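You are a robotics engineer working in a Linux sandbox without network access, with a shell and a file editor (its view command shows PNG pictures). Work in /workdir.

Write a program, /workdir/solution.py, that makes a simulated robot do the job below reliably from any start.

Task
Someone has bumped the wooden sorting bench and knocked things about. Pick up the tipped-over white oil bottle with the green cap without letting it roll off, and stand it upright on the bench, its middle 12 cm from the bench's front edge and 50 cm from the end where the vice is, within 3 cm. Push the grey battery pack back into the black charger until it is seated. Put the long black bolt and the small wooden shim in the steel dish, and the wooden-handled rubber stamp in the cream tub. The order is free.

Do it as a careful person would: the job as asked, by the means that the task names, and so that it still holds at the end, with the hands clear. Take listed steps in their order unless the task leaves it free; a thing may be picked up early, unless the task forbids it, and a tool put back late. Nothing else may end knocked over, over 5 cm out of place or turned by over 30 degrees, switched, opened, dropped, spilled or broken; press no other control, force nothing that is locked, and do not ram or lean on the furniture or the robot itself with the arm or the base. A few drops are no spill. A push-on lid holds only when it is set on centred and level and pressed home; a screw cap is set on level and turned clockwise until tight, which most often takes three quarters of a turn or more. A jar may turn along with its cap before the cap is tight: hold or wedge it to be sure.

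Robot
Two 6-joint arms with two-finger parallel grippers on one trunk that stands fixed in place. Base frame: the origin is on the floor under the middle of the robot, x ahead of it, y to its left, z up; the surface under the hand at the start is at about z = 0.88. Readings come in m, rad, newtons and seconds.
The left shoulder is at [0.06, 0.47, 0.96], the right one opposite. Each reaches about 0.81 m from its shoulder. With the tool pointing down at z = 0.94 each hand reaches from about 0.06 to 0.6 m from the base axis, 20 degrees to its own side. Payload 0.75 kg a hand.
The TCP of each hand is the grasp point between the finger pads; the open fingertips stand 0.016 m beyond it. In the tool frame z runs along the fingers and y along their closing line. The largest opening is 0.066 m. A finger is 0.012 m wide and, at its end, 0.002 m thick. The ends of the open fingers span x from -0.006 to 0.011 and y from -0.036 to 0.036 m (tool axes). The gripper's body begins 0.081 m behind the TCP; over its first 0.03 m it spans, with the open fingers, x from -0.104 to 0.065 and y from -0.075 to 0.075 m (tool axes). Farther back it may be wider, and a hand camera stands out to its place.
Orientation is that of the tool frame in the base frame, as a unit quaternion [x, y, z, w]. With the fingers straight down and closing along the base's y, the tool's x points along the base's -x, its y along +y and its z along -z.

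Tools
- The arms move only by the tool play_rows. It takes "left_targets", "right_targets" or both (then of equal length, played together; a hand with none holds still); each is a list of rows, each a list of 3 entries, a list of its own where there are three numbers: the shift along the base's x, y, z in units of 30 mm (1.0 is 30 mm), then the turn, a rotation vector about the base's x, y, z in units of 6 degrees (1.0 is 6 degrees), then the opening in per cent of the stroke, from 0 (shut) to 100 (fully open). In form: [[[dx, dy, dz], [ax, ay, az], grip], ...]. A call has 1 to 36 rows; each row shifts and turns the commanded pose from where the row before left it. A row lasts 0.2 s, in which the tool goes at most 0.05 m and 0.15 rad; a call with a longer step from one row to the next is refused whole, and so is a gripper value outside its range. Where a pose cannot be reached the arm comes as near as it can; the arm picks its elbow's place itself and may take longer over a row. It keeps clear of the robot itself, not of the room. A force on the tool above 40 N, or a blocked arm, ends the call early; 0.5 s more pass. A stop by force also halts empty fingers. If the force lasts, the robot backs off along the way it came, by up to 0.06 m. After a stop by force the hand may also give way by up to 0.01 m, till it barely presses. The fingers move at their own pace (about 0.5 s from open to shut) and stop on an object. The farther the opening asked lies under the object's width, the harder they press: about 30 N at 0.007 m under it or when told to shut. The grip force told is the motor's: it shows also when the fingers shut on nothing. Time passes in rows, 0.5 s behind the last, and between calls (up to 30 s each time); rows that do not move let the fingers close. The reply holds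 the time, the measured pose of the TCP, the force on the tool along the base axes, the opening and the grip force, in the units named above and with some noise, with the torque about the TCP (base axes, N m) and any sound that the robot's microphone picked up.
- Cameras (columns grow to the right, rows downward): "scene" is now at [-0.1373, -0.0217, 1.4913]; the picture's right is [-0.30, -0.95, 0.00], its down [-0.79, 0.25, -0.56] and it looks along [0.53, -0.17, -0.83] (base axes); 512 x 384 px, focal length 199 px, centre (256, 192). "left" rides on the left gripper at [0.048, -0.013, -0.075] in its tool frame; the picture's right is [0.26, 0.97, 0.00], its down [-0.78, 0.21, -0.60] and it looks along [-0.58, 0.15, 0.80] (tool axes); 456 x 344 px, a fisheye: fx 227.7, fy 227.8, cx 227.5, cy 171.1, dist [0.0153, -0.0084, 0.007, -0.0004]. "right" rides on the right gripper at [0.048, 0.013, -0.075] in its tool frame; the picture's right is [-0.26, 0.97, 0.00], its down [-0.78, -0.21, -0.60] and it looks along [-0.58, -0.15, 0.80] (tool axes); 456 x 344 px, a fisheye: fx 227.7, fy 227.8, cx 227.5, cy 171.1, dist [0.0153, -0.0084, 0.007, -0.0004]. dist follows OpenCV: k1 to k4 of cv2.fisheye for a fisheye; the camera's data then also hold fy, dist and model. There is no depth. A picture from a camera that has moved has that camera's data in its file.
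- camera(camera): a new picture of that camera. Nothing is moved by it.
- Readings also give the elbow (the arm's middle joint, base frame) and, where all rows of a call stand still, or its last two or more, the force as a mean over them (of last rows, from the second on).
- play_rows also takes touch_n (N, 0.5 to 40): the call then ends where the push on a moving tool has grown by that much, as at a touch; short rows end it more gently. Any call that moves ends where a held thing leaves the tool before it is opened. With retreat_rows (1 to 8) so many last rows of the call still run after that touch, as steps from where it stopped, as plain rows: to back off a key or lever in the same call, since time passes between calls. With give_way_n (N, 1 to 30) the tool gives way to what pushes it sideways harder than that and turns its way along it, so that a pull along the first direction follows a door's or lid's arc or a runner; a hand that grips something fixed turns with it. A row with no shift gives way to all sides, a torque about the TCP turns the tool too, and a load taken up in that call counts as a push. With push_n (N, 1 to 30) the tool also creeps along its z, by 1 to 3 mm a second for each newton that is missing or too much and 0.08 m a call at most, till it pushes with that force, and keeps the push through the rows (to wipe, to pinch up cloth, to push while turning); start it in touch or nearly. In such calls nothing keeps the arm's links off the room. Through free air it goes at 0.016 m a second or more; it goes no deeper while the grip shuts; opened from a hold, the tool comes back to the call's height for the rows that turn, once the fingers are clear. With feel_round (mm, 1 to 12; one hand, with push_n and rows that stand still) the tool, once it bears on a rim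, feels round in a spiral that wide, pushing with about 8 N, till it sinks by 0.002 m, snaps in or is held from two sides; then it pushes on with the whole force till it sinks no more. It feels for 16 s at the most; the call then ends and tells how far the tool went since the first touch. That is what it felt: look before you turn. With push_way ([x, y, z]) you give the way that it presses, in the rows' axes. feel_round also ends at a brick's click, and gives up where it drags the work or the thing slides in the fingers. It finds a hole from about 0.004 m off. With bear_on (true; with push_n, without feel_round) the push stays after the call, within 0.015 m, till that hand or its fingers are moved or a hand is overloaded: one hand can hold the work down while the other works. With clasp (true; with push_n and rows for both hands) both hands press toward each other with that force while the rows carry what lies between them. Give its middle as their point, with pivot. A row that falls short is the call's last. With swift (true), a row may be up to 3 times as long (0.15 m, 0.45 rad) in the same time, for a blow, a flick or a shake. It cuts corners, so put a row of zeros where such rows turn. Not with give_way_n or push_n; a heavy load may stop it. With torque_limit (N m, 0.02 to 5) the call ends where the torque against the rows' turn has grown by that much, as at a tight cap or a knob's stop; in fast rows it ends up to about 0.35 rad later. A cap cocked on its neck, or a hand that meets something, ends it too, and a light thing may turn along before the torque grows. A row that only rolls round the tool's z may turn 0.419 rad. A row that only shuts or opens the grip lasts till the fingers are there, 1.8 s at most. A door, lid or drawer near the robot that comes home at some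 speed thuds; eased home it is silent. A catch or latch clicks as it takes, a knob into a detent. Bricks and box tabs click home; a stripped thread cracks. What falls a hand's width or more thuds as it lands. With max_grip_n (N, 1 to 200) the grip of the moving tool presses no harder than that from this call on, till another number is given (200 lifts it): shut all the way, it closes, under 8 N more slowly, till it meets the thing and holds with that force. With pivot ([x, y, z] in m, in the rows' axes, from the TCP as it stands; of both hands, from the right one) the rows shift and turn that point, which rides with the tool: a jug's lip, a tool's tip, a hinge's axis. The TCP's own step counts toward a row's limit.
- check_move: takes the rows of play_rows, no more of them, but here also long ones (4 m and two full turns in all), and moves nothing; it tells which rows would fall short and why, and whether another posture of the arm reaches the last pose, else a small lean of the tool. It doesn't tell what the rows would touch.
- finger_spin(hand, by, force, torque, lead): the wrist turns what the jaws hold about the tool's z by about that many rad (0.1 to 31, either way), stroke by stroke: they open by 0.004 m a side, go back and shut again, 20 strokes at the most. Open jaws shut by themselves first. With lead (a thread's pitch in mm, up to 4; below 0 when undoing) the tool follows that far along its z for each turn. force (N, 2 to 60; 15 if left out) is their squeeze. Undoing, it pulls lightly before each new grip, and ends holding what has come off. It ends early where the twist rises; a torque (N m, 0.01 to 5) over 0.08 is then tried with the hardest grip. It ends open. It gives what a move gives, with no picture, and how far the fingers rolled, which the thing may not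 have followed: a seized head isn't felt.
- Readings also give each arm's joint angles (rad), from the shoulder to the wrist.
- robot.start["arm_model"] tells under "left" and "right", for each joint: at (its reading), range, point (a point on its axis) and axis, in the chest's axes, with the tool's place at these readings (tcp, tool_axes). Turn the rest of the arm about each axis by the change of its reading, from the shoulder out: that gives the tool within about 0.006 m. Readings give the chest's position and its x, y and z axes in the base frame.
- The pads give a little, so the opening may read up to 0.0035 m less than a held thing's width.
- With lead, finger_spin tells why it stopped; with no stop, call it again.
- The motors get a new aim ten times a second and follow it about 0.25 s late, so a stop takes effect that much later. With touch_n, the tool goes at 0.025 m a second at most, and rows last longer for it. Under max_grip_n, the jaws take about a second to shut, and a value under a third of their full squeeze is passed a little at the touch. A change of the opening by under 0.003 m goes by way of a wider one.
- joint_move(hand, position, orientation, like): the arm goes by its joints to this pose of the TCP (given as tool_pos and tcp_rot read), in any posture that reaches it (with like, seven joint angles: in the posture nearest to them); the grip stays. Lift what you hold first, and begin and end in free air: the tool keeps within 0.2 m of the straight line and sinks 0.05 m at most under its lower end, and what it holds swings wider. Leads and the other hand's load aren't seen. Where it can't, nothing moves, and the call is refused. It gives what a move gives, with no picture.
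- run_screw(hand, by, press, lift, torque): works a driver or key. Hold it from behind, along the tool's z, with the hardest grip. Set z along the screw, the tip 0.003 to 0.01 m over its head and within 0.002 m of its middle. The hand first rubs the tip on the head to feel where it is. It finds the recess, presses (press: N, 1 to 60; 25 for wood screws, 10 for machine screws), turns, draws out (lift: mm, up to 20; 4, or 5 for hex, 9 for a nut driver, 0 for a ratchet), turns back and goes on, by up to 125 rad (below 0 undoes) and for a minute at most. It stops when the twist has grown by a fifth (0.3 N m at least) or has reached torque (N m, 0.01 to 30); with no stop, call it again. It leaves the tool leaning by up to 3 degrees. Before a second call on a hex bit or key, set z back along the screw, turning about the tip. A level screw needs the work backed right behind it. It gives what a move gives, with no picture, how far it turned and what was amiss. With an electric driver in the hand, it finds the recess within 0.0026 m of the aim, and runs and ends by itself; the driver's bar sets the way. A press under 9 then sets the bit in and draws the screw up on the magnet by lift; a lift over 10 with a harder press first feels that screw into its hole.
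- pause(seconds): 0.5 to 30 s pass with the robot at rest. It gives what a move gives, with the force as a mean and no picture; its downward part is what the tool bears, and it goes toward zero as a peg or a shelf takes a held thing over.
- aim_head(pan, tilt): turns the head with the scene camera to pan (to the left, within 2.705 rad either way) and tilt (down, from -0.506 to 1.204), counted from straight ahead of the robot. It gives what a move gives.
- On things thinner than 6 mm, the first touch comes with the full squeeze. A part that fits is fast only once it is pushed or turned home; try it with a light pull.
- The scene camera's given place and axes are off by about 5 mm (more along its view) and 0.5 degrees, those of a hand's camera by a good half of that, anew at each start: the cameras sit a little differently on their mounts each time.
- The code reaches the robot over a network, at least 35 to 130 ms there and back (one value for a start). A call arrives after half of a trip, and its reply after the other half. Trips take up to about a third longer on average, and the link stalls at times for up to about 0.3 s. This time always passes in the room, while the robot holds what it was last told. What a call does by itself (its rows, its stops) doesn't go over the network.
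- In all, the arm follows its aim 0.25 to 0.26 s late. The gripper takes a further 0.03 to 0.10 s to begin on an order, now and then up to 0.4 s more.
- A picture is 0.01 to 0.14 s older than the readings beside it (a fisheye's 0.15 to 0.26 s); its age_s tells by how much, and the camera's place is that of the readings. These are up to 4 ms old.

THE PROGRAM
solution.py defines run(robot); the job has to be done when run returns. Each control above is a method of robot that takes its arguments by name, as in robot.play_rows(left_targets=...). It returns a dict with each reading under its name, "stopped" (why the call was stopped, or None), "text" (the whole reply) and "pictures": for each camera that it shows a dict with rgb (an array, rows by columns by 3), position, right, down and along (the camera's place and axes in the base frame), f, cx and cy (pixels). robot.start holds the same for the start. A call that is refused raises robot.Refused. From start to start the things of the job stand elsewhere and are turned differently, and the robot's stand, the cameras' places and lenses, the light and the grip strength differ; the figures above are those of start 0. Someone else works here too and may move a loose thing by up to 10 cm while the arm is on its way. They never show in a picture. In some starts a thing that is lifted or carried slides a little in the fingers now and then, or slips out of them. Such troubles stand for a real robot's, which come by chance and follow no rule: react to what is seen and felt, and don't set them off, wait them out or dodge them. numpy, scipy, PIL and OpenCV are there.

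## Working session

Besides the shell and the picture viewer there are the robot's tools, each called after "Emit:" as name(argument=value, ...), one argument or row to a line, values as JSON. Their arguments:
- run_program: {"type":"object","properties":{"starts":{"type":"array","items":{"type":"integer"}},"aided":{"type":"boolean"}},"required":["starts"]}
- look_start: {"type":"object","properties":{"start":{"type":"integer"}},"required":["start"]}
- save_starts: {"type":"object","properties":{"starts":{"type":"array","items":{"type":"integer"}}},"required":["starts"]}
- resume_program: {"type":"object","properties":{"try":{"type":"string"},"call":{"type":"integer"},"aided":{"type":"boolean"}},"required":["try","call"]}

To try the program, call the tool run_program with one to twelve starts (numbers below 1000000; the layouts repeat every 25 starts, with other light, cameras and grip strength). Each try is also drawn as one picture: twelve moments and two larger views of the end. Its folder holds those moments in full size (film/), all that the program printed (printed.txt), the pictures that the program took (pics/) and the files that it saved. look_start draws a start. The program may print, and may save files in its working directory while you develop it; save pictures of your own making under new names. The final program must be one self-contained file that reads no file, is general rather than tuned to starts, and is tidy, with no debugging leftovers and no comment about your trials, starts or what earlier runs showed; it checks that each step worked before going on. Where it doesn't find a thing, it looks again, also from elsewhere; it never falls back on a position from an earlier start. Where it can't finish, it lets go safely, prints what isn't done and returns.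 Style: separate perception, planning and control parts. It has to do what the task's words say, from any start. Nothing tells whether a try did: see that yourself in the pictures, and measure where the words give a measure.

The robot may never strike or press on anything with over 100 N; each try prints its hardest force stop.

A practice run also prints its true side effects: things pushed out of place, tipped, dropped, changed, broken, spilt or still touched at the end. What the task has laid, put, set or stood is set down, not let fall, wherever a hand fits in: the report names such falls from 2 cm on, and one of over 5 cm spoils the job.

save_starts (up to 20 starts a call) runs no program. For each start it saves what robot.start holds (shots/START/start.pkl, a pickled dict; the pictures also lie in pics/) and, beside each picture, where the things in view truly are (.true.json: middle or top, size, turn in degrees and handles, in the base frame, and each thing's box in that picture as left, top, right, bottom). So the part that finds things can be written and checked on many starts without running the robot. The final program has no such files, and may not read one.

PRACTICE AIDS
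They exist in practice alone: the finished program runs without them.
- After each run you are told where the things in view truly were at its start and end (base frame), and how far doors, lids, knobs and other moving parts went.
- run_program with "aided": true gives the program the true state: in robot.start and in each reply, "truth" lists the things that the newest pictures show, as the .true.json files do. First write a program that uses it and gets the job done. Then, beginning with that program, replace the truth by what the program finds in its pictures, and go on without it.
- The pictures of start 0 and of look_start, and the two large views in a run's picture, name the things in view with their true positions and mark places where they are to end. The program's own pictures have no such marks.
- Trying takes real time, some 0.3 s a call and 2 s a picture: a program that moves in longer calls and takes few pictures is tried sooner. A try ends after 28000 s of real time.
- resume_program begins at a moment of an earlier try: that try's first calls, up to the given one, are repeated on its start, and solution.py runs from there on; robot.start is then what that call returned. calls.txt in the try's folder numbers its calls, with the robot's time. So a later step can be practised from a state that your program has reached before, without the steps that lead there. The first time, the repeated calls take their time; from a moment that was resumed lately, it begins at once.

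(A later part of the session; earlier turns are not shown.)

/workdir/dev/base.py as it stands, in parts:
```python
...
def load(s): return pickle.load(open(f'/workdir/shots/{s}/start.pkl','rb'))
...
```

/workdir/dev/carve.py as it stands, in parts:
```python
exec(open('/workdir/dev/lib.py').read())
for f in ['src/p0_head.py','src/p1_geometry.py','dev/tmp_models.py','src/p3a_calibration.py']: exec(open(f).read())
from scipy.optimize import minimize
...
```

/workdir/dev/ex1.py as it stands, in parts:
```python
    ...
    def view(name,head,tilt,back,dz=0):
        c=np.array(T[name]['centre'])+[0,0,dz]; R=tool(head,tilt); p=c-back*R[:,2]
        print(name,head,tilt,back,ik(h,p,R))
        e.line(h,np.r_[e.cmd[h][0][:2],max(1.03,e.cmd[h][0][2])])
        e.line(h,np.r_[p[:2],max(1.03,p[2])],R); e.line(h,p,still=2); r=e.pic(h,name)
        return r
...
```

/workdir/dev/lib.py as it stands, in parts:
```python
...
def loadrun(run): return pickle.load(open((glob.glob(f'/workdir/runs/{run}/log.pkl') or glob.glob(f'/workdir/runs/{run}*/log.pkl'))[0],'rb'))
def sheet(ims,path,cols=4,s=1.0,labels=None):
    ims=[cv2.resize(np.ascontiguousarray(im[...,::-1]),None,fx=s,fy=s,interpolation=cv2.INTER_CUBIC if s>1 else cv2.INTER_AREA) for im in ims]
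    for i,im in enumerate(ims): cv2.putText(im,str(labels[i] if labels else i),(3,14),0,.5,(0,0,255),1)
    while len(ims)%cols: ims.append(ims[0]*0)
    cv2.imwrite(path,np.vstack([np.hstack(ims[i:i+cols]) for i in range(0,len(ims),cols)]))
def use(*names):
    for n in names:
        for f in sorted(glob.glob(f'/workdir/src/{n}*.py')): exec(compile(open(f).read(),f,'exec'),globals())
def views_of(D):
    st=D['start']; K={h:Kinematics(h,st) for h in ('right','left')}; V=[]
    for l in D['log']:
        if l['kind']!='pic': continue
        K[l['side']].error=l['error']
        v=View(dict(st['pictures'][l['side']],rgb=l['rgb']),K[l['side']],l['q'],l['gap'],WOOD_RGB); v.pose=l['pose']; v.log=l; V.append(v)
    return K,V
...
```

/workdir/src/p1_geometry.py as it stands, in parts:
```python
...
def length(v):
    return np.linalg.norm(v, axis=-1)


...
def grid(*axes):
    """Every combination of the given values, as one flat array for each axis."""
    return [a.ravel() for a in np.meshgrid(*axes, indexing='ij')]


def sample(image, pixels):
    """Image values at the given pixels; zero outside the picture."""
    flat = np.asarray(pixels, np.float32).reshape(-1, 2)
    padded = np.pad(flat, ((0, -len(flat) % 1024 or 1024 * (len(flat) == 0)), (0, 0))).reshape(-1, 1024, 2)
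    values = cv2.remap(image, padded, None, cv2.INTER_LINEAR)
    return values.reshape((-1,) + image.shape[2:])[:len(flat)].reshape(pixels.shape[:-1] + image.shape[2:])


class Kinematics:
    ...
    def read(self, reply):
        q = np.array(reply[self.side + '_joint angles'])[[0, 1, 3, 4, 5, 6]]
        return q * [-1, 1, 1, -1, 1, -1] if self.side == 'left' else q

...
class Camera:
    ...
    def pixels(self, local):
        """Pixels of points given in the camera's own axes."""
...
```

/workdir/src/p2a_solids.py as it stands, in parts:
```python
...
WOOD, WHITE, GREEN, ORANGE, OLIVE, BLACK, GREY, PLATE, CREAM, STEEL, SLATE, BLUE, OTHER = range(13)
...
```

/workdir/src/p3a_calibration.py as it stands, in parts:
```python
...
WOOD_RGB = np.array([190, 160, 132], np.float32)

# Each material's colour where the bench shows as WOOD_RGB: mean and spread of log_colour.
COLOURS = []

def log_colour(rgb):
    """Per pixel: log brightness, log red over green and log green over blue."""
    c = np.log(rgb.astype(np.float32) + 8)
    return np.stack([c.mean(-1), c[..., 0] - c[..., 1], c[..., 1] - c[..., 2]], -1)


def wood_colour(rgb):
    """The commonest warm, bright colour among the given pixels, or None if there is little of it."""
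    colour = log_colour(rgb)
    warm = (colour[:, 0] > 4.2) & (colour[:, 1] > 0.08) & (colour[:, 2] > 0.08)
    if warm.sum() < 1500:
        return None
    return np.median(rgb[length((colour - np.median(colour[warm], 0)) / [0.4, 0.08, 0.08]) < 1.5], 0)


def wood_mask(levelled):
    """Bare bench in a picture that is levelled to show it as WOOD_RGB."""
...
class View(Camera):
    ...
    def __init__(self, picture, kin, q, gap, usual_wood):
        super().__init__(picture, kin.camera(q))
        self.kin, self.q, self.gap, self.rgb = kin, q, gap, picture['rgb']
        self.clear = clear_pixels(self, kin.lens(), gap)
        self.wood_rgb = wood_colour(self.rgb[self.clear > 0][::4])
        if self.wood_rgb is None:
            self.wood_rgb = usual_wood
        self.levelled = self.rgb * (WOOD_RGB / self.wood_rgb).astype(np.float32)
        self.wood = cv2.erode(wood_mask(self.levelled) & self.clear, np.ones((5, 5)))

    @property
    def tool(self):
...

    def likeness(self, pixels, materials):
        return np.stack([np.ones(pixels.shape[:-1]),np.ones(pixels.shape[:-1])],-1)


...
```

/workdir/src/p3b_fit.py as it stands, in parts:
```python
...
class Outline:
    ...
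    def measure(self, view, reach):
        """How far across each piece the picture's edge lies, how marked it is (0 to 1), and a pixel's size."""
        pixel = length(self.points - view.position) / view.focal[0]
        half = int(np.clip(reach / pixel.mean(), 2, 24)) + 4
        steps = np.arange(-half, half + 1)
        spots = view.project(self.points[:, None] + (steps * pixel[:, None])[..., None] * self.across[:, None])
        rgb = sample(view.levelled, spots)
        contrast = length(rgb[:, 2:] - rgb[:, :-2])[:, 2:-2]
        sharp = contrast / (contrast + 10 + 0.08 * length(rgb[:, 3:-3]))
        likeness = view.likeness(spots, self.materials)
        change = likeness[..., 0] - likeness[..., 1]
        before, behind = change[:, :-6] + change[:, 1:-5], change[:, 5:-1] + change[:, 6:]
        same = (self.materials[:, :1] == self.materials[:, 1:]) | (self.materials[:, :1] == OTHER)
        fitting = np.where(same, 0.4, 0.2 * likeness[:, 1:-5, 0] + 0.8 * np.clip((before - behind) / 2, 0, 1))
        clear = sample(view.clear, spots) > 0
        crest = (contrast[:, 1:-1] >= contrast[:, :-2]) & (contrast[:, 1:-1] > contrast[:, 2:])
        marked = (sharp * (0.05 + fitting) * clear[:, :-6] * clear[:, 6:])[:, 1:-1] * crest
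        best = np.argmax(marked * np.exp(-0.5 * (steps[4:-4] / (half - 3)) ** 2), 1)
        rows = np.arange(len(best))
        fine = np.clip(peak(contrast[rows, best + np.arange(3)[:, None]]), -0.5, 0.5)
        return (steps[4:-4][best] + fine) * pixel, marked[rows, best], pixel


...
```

```bash
cd /workdir && for f in lib log truthpose boot colours ex5 build; do echo "#### $f"; cat dev/$f.py; done
```

```text
#### lib
import sys,pickle,time,glob,os
os.chdir('/workdir')
import numpy as np, cv2
np.set_printoptions(precision=2,suppress=True,linewidth=220)
def loadrun(run): return pickle.load(open((glob.glob(f'/workdir/runs/{run}/log.pkl') or glob.glob(f'/workdir/runs/{run}*/log.pkl'))[0],'rb'))
def sheet(ims,path,cols=4,s=1.0,labels=None):
    ims=[cv2.resize(np.ascontiguousarray(im[...,::-1]),None,fx=s,fy=s,interpolation=cv2.INTER_CUBIC if s>1 else cv2.INTER_AREA) for im in ims]
    for i,im in enumerate(ims): cv2.putText(im,str(labels[i] if labels else i),(3,14),0,.5,(0,0,255),1)
    while len(ims)%cols: ims.append(ims[0]*0)
    cv2.imwrite(path,np.vstack([np.hstack(ims[i:i+cols]) for i in range(0,len(ims),cols)]))
def use(*names):
    for n in names:
        for f in sorted(glob.glob(f'/workdir/src/{n}*.py')): exec(compile(open(f).read(),f,'exec'),globals())
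def views_of(D):
    st=D['start']; K={h:Kinematics(h,st) for h in ('right','left')}; V=[]
    for l in D['log']:
        if l['kind']!='pic': continue
        K[l['side']].error=l['error']
        v=View(dict(st['pictures'][l['side']],rgb=l['rgb']),K[l['side']],l['q'],l['gap'],WOOD_RGB); v.pose=l['pose']; v.log=l; V.append(v)
    return K,V
def wire(im,v,T,s,col=(0,255,0),k=1):
    lo,hi=s.middle-s.half,s.middle+s.half; C=np.c_[tuple(grid(*zip(lo,hi)))]
    for a in range(8):
        for b in range(a):
            if bin(a^b).count('1')==1:
                P=apply(T,np.linspace(C[a],C[b],30)); P=P[v.local(P)[:,2]>0.02]
                if len(P)>1: cv2.polylines(im,[((v.project(P)+.5)*k).astype(np.int32)],False,col,1,cv2.LINE_AA)

def crop(v,model,T,others=(),size=300,draw=True,pad=1.15):
    c=apply(T,model.middle); r=length(model.half)/length(c-v.position)*v.focal[0]*pad; k=size/2/r; u=v.project(c)
    M=np.array([[k,0,size/2-k*u[0]],[0,k,size/2-k*u[1]]]); im=cv2.warpAffine(np.clip(255*(v.levelled/255)**.7,0,255).astype(np.uint8),M,(size,size),flags=cv2.INTER_CUBIC)
    if draw:
        o=Outline.of(model,T,v,list(others))
        for p,m in zip(v.project(o.points)@M[:,:2].T+M[:,2],o.materials): cv2.circle(im,tuple((p*16).astype(int)),14,(255,0,0) if m[1]==OTHER else (255,255,0),-1,cv2.LINE_AA,4)
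    return im
#### log
import pickle as _pickle, time as _time
LOG=[]; VIEWS=[]
def _wrap():
    f0=Arm.follow; p0=Arm.picture
    def follow(self,path,*a,**k):
        b=dict(kind='follow',side=self.side,q0=self.q.copy(),aim0=self.aim.copy(),path=np.atleast_2d(path).copy(),k=k)
        r=f0(self,path,*a,**k); b.update(q=self.q.copy(),aim=self.aim.copy(),reply={k:v for k,v in self.reply.items() if k not in('pictures','text','arm_model')}); LOG.append(b); return r
    def picture(self):
        v=p0(self); VIEWS.append(v); LOG.append(dict(kind='pic',side=self.side,q=v.q.copy(),gap=v.gap,rgb=v.rgb,t=self.reply['t'])); return v
    Arm.follow=follow; Arm.picture=picture
_wrap()
def dump(robot,**extra):
    for l,v in zip([l for l in LOG if l['kind']=='pic'],VIEWS): l['pose']=v.pose; l['error']=v.kin.error
    _pickle.dump(dict(start=robot.start,log=LOG,**extra),open('log.pkl','wb'))
#### truthpose
NAMES={'bottle':'silicone oil bottle','stamp':'rubber stamp','shim':'wooden shim','bolt':'roller bolt','battery':'spare battery pack','charger':'battery charger','tub':'empty plastic tub','dish':'steel parts dish'}
def true_poses(T,bench=None):
    """poses from a truth dict, moved into the measured bench frame"""
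    b=T['side bench top']['top']; M=np.eye(4) if bench is None else bench@inverse(pose(p=[b[0]-.308,b[1]+.87,.88])); out={}
    for n,k in NAMES.items():
        if k not in T: continue
        t=T[k]; yaw=np.radians(t['yaw']); R=turn(Z,yaw)
        if n=='bottle' and t['tilt']>45:
            a=unit(np.array(T['lid']['centre'])-t['centre']) if 'lid' in T else np.array([0,-1.,0]); R=turn(Z,np.arctan2(a[0],-a[1]))@turn(X,np.pi/2)
        if n=='bolt': R=turn(Z,np.radians(-98))@turn(X,np.radians(93))
        if n=='charger' and t['tilt']>45: R=R@turn(Y,np.pi/2)
        out[n]=M@pose(R,t['centre']-R@MODELS[n].middle)
    return out
#### boot
exec(open('/workdir/dev/lib.py').read()); use('p0','p1','p2','p3','p4a'); exec(open('dev/truthpose.py').read())
ST=np.diag(1/np.array([.02,.02,.001,.02,.02,.3])**2)
def boot(run,names=None):
    D=loadrun(run); K,V=views_of(D); P=true_poses(D['TT'],D['bench']); out={}
    for n in names or P:
        vs=[v for v in V if v.log.get('of')==n]; others=[(MODELS[k],T) for k,T in P.items() if k!=n]
        vs+=sorted([v for v in V if v not in vs and shown(v,apply(P[n],MODELS[n].hull),[]).mean()>.9],key=lambda v:length(v.position-P[n][:3,3]))[:3]
        out[n]=(refine(MODELS[n],P[n],vs,others,ST,np.array([6,6,4,3,2,2])*MM),vs,others,P[n])
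    return out
if __name__=='__main__':
    o=boot(sys.argv[1]); ims=[]
    for n in sys.argv[2:]:
        T,vs,ot,T0=o[n]; print(n,difference(T,T0)*1e3)
        ims+=[crop(v,MODELS[n],T,ot,470) for v in (vs*2)[:4]]
    sheet(ims,'tmp/a.png',4)
#### colours
exec(open('/workdir/dev/boot.py').read().split("if __name__")[0])
C={};FIT={}
for i in range(12):
    run='007_start%d'%i; o=boot(run); FIT[run]={n:o[n][0] for n in o}; seen=set()
    for n,(T,vs,ot,_) in o.items():
        if n=='charger' and i in (4,10,11): continue
        for v in vs:
            if n=='tub' and i==1 and v.log.get('of')!='tub': continue
            px,mat,size,_=visible_faces(MODELS[n],T,v,ot,600)
            ol=Outline.of(MODELS[n],T,v,ot)
            if len(px)<5 or len(ol.points)<3: continue
            d=length(px[:,None]-v.project(ol.points[ol.materials[:,0]!=ol.materials[:,1]])).min(1); k=d>(1.5 if n in('bolt',) else 2.5)
            if not k.any(): continue
            c=log_colour(sample(cv2.GaussianBlur(v.levelled,(0,0),.7),px[k])); w=size[k]/size[k].sum()
            for m in set(mat[k]): C.setdefault((n,m),[]).append(np.c_[c,w][mat[k]==m])
            if id(v) not in seen:
                seen.add(id(v)); P=apply(T,MODELS[n].middle)*[1,1,0]+np.random.uniform([-.1,-.1,.88],[.1,.1,.88],(600,3))
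                b=apply(inverse(loadrun(run)['bench']) if 0 else np.eye(4),P); k=shown(v,P,ot+[(MODELS[n],T)])
                if k.any(): c=log_colour(sample(cv2.GaussianBlur(v.levelled,(0,0),.7),v.project(P[k]))); C.setdefault(('bench',0),[]).append(np.c_[c,np.full(len(c),1/600)])
pickle.dump(({k:np.vstack(v) for k,v in C.items()},FIT),open('tmp/colours.pkl','wb'))
#### ex5
def run(robot):
    import json
    rng=np.random.default_rng(int(abs(robot.start['right_joint angles'][1])*1e4)+1)
    A={h:Arm(robot,h) for h in ('right','left')}
    TT={t['name']:t for t in robot.start['truth']}; hist=[]
    cam0=robot.camera
    class Rb:
        def __getattr__(s,k): return getattr(robot,k)
        def camera(s,**k):
            r=cam0(**k); hist.append(r['truth']); TT.update({t['name']:t for t in r['truth']}); return r
    for a in A.values(): a.robot=Rb()
    park={h:a.kin.joints(pose(attitude(a.kin.sign*.9,0),[.2,.66*a.kin.sign,1.16])) for h,a in A.items()}
    for h,a in A.items(): a.follow(np.linspace(a.q,park[h],20),.04)
    robot.aim_head(pan=-0.05,tilt=0.8)
    scene=Rb().camera(camera='scene')['pictures']['scene']; rb=rough_bench(scene); W=World(rb)
    def go(a,q,floor):
        path,room=route(W,a.kin,a.q,q,MAX_GAP,floor=floor)
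        if room<0.01: print('tight',a.side,room)
        if room>0: a.follow(path,.04)
        return room>0
    V=[]
    for h,n in (('left',9),('right',11)):
        a=A[h]
        for q in survey_postures(W,a,n,rng):
            if go(a,q,.12): V.append(a.picture())
        go(a,park[h],.12)
    C=Calibration(a.kin for a in A.values()); tied=C.solve(V); b=measure_bench(V,rb); nS=len(V)
    t=TT['side bench top']['top']; print('tied',tied,'bench',None if b is None else (difference(b,pose(p=[t[0]-.308,t[1]+.87,.88]))*1e3).round(1))
    W.bench=b; W.poses=true_poses(TT,b)
    for h,names in (('right',['bottle','stamp','charger','shim','bolt','battery']),('left',['tub','dish','battery'])):
        a=A[h]
        for n in names:
            W.poses=true_poses(TT,b)
            for q in lookouts(W,a,n,2 if (h,n)!=('left','battery') else 1,0.06,rng):
                if go(a,q,.07): v=a.picture(); LOG[-1]['n']=C.register(v); LOG[-1]['of']=n
        go(a,park[h],.12)
    dump(robot,scene=scene,bench=b,rough=rb,nS=nS,hist=hist,TT=TT)
#### build
import sys
out=sys.argv[1]; open(out,'w').write('\n\n'.join(open(f).read() for f in sys.argv[2:]))
```

View /workdir/start0/pics/000_scene.png

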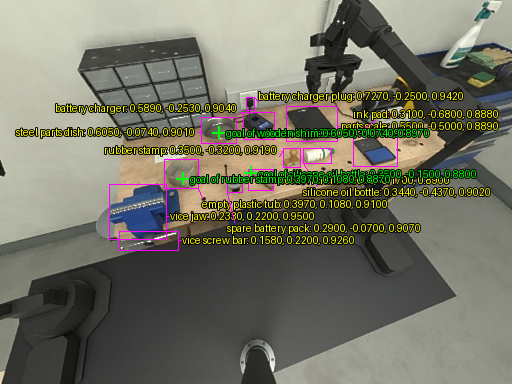

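```bash
cd /workdir && cat > tmp/x.py <<'E'
exec(open('/workdir/dev/lib.py').read()); use('p0','p1','p2','p3','p4a')
D=loadrun('007_start4'); K,V=views_of(D)
print(len(V),[v.log.get('of') for v in V])
sheet([v.rgb for v in V[0:36:3]],'tmp/b.png',4)
E
python3 tmp/x.py
```

```text
37 [None, None, None, None, None, None, None, None, None, None, None, None, None, None, None, None, None, None, None, None, 'bottle', 'bottle', 'stamp', 'stamp', 'charger', 'charger', 'shim', 'shim', 'bolt', 'bolt', 'battery', 'battery', 'tub', 'tub', 'dish', 'dish', 'battery']
```

View /workdir/tmp/b.png

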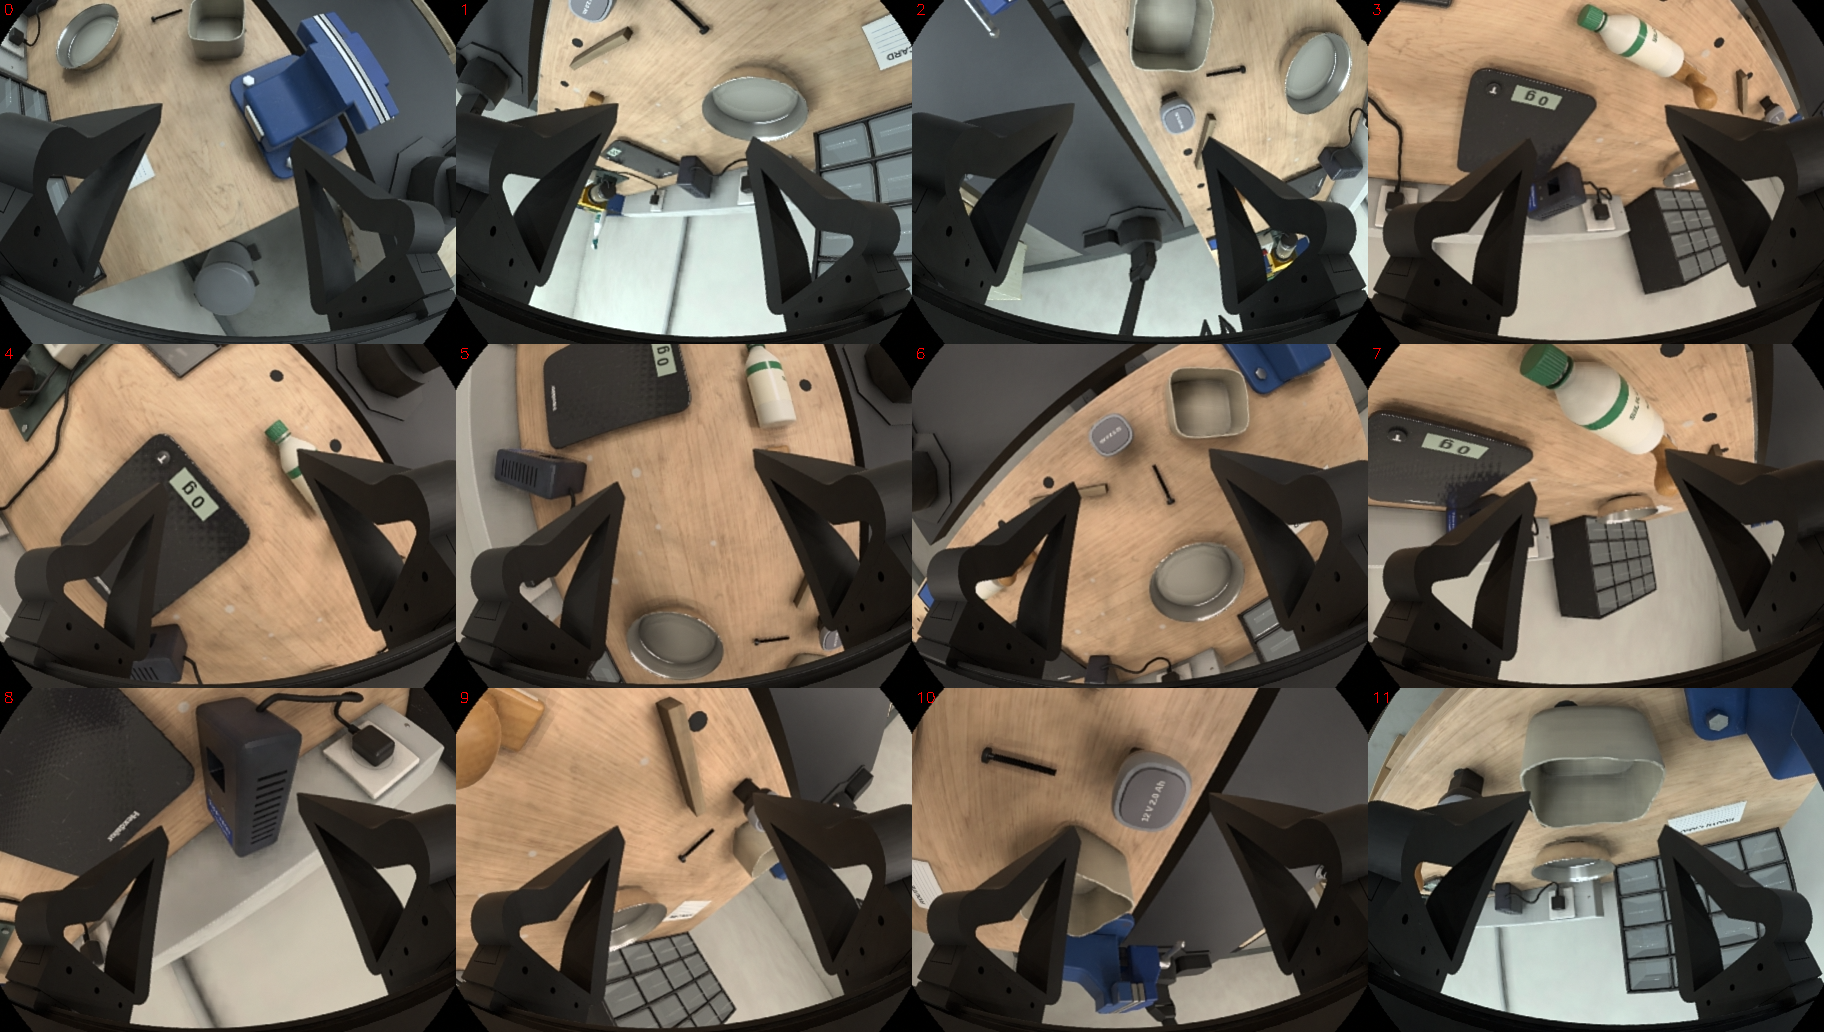

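```bash
cd /workdir && cat > tmp/x.py <<'E'
exec(open('/workdir/dev/lib.py').read()); use('p0','p1','p2a')
C,FIT=pickle.load(open('tmp/colours.pkl','rb'))
N='WOOD WHITE GREEN ORANGE OLIVE BLACK GREY PLATE CREAM STEEL SLATE BLUE OTHER'.split()
def wq(x,w,qs):
    i=np.argsort(x); c=np.cumsum(w[i])/w.sum(); return np.interp(qs,c,x[i])
for (n,m),c in C.items():
    q=np.array([wq(c[:,k],c[:,3],[.05,.16,.5,.84,.95]) for k in range(3)])
    print(n,N[m],len(c),q[0],q[1].round(3).tolist(),q[2].round(3).tolist())
c=C[('bench',0)]
for lo,hi in ((3.8,4.2),(4.2,4.5),(4.5,4.7),(4.7,4.9),(4.9,5.05),(5.05,5.2),(5.2,5.4)):
    k=(c[:,0]>lo)&(c[:,0]<hi)&(c[:,1]>.06); print(lo,k.mean().round(3),np.percentile(c[k,1],[16,50,84]).round(3).tolist(),np.percentile(c[k,2],[16,50,84]).round(3).tolist())
E
python3 tmp/x.py
```

```text
bottle WHITE 11407 [4.81 5.08 5.37 5.49 5.54] [-0.008, 0.005, 0.022, 0.059, 0.11] [-0.007, 0.021, 0.055, 0.1, 0.139]
bottle GREEN 2261 [4.31 4.41 4.58 4.74 4.85] [-0.592, -0.535, -0.455, -0.352, -0.195] [0.133, 0.211, 0.257, 0.291, 0.317]
bench WOOD 111321 [4.54 4.89 5.12 5.23 5.29] [0.037, 0.146, 0.165, 0.179, 0.19] [0.06, 0.153, 0.18, 0.197, 0.211]
stamp ORANGE 15989 [4.28 4.48 4.76 4.93 5.02] [0.212, 0.245, 0.277, 0.319, 0.353] [0.259, 0.336, 0.4, 0.441, 0.479]
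shim OLIVE 18477 [3.96 4.21 4.76 4.89 4.95] [0.12, 0.128, 0.141, 0.198, 0.237] [0.165, 0.174, 0.194, 0.249, 0.306]
bolt BLACK 2937 [2.88 3.08 3.48 3.86 4.33] [0.01, 0.041, 0.115, 0.189, 0.23] [-0.028, 0.003, 0.086, 0.181, 0.233]
battery GREY 3239 [4.44 4.62 4.84 5.05 5.13] [-0.026, -0.017, 0.003, 0.056, 0.083] [-0.062, -0.052, -0.029, 0.03, 0.068]
battery PLATE 10930 [4.53 4.68 4.85 5.01 5.15] [0.003, 0.009, 0.016, 0.023, 0.028] [-0.073, -0.066, -0.051, -0.034, -0.027]
battery BLACK 823 [3.23 3.35 3.54 3.78 3.94] [0.112, 0.134, 0.162, 0.19, 0.212] [0.07, 0.102, 0.146, 0.193, 0.234]
charger SLATE 11783 [3.72 3.89 4.16 4.37 4.52] [-0.044, -0.032, -0.001, 0.096, 0.128] [-0.134, -0.115, -0.076, 0.011, 0.062]
charger BLUE 2838 [4.38 4.49 4.76 5.08 5.2 ] [-0.267, -0.249, -0.162, -0.09, -0.069] [-0.706, -0.676, -0.488, -0.298, -0.24]
charger BLACK 1449 [2.58 2.72 3.07 3.33 3.54] [-0.14, -0.119, -0.083, -0.044, -0.016] [-0.255, -0.234, -0.194, -0.146, -0.1]
tub CREAM 17394 [4.12 4.43 4.77 5.02 5.12] [0.045, 0.054, 0.072, 0.1, 0.127] [0.081, 0.097, 0.122, 0.166, 0.191]
dish STEEL 20619 [4.34 4.52 4.8  5.07 5.21] [0.003, 0.011, 0.023, 0.035, 0.049] [0.013, 0.032, 0.048, 0.072, 0.09]
3.8 0.006 [0.088, 0.158, 0.203] [0.104, 0.183, 0.239]
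4.2 0.014 [0.111, 0.175, 0.2] [0.136, 0.193, 0.229]
4.5 0.028 [0.14, 0.178, 0.199] [0.147, 0.192, 0.218]
4.7 0.073 [0.16, 0.18, 0.195] [0.17, 0.192, 0.212]
4.9 0.16 [0.161, 0.173, 0.185] [0.179, 0.195, 0.209]
5.05 0.413 [0.155, 0.166, 0.175] [0.168, 0.182, 0.194]
5.2 0.236 [0.143, 0.159, 0.172] [0.148, 0.166, 0.179]
```

View /workdir/tmp/a.png

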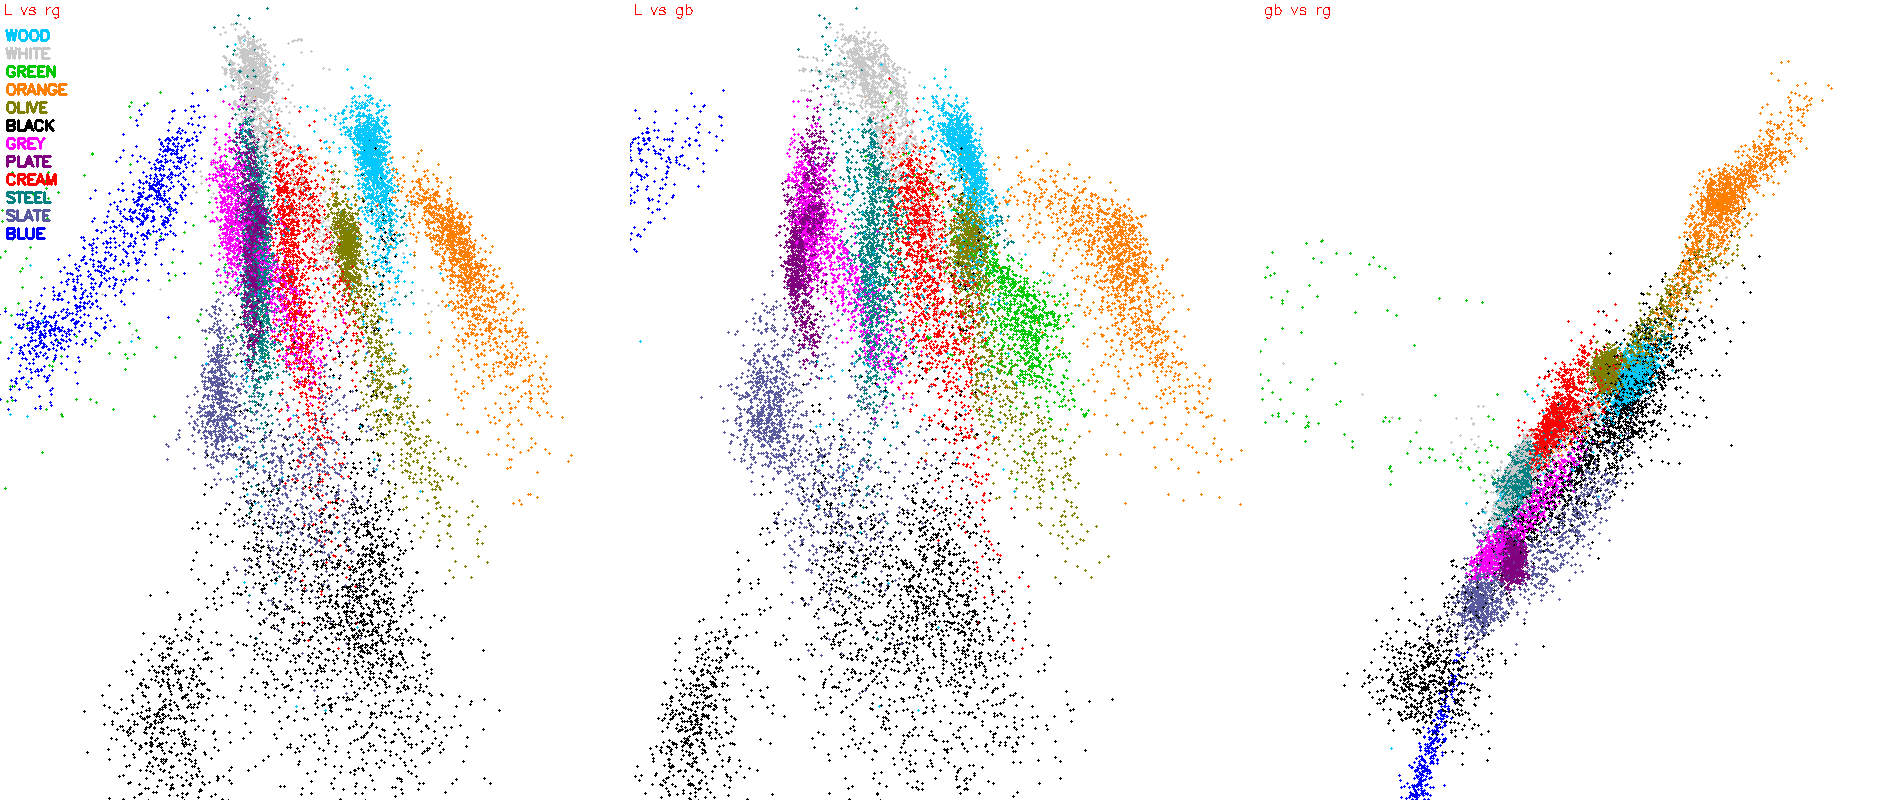

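```bash
cd /workdir && python3 - <<'E'
p='src/p3a_calibration.py'; s=open(p).read()
a=s.index("# Each material's colour"); b=s.index("def log_colour")
s=s[:a]+'''# Each material's log_colour where the bench shows as WOOD_RGB: lit, shaded, and the spread of brightness, warmth and tint.
COLOURS = {
    WOOD: ((5.24, 0.157, 0.167), (5.02, 0.171, 0.190), (0.07, 0.013, 0.016)),
    WHITE: ((5.48, 0.010, 0.035), (4.90, 0.095, 0.120), (0.11, 0.024, 0.024)),
    GREEN: ((4.80, -0.45, 0.270), (4.30, -0.40, 0.260), (0.16, 0.075, 0.140)),
    ORANGE: ((4.95, 0.245, 0.350), (4.30, 0.340, 0.460), (0.13, 0.035, 0.045)),
    OLIVE: ((4.85, 0.135, 0.188), (4.00, 0.215, 0.275), (0.09, 0.019, 0.019)),
    BLACK: ((3.90, 0.130, 0.110), (2.90, 0.030, -0.02), (0.28, 0.095, 0.065)),
    GREY: ((5.05, -0.015, -0.05), (4.45, 0.070, 0.055), (0.19, 0.024, 0.021)),
    PLATE: ((5.10, 0.015, -0.05), (4.55, 0.015, -0.055), (0.16, 0.018, 0.020)),
    CREAM: ((5.00, 0.060, 0.110), (4.15, 0.100, 0.150), (0.15, 0.026, 0.022)),
    STEEL: ((5.15, 0.020, 0.045), (4.35, 0.025, 0.050), (0.16, 0.020, 0.022)),
    SLATE: ((4.35, -0.035, -0.115), (3.75, 0.110, 0.040), (0.21, 0.042, 0.028)),
    BLUE: ((5.15, -0.07, -0.250), (4.40, -0.26, -0.690), (0.16, 0.050, 0.075)),
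}
# What else a picture may show, and how often: the bench lit and in shadow, grey things, and anything at all.
BACKDROP = [(2.0, COLOURS[WOOD]), (0.25, ((4.95, 0.174, 0.193), (4.55, 0.180, 0.195), (0.11, 0.018, 0.018))),
            (0.3, ((5.2, 0.04, 0.05), (3.8, 0.04, 0.02), (0.4, 0.07, 0.05))),
            (0.3, ((5.0, 0.05, 0.05), (3.2, 0.05, 0.05), (0.6, 0.25, 0.25)))]


'''+s[b:]
a=s.index("def wood_colour")
s=s[:a]+'''class Palette:
    """A table of how likely each colour is to be each material rather than backdrop, from 0 to 255."""

    LOW, STEP, SIZE = np.array([2.1, -0.8, -0.9]), np.array([0.07, 0.014, 0.014]), (56, 96, 112)

    def __init__(self):
        colours = (np.stack(grid(*map(np.arange, self.SIZE))).T * self.STEP + self.LOW).astype(np.float32)
        backdrop = sum(share * self._density(colours, *colour) for share, colour in BACKDROP)
        self.table = np.zeros((OTHER + 1, len(colours)), np.uint8)
        for material, colour in COLOURS.items():
            self.table[material] = 255 / (1 + backdrop / self._density(colours, *colour))

    @staticmethod
    def _density(colours, lit, shaded, spread):
        axes = np.array([[1, 0, 0], [0, 0.5, -1], [0, 0.5, 1]]) / spread
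        off, way = (colours - np.float32(lit)) @ np.float32(axes), np.float32(np.subtract(shaded, lit) @ axes)
        off -= np.clip(off @ way / (way @ way), 0, 1)[:, None] * way
        return (1 + np.einsum('ij,ij->i', off, off) / 8) ** -5.5 / (np.prod(spread) * (1 + length(way) / 2.5))

    def entries(self, levelled):
        """Each pixel's place in the table."""
        cells = np.round((log_colour(cv2.GaussianBlur(levelled, (0, 0), 0.7)) - self.LOW) / self.STEP).astype(int)
        return np.ravel_multi_index(np.moveaxis(cells, -1, 0), self.SIZE, 'clip').astype(np.float32)


PALETTE = Palette()


'''+s[a:]
s=s.replace('''        self.wood = cv2.erode(wood_mask(self.levelled) & self.clear, np.ones((5, 5)))
''','''        self.wood = cv2.erode(wood_mask(self.levelled) & self.clear, np.ones((5, 5)))
        self.entries = PALETTE.entries(self.levelled)
''')
s=s.replace('''    def likeness(self, pixels, materials):
        return np.stack([np.ones(pixels.shape[:-1]),np.ones(pixels.shape[:-1])],-1)
''','''    def colours(self, pixels):
        return sample(self.entries, pixels, cv2.INTER_NEAREST).astype(np.int32)

    def likeness(self, pixels, materials):
        """How much the picture looks like the given materials at the given pixels, from 0 to 1."""
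        return PALETTE.table[materials, self.colours(pixels)] / np.float32(255)
''')
open(p,'w').write(s)
p='src/p1_geometry.py'; s=open(p).read()
s=s.replace("def sample(image, pixels):","def sample(image, pixels, blend=cv2.INTER_LINEAR):").replace("cv2.remap(image, padded, None, cv2.INTER_LINEAR)","cv2.remap(image, padded, None, blend)")
open(p,'w').write(s)
p='src/p3b_fit.py'; s=open(p).read()
s=s.replace("likeness = view.likeness(spots, self.materials)","likeness = view.likeness(spots[:, :, None], self.materials[:, None])")
open(p,'w').write(s)
E
cat > tmp/x.py <<'E'
import time;t=time.time()
exec(open('/workdir/dev/lib.py').read()); use('p0','p1','p2','p3','p4a'); print(time.time()-t)
D=loadrun('007_start2'); K,V=views_of(D)
ims=[]
for v in (V[3],V[15],V[27]):
    e=v.entries.astype(int); L=lambda *m: PALETTE.table[list(m)].max(0)[e]*v.clear
    ims+=[v.rgb,np.dstack([L(ORANGE),L(OLIVE),L(BLACK)]),np.dstack([L(CREAM),L(STEEL),L(GREY,PLATE)]),np.dstack([L(WHITE),L(GREEN),L(SLATE,BLUE)])]
sheet(ims,'tmp/a.png',4)
E
python3 tmp/x.py
```

```text
0.6366970539093018
```

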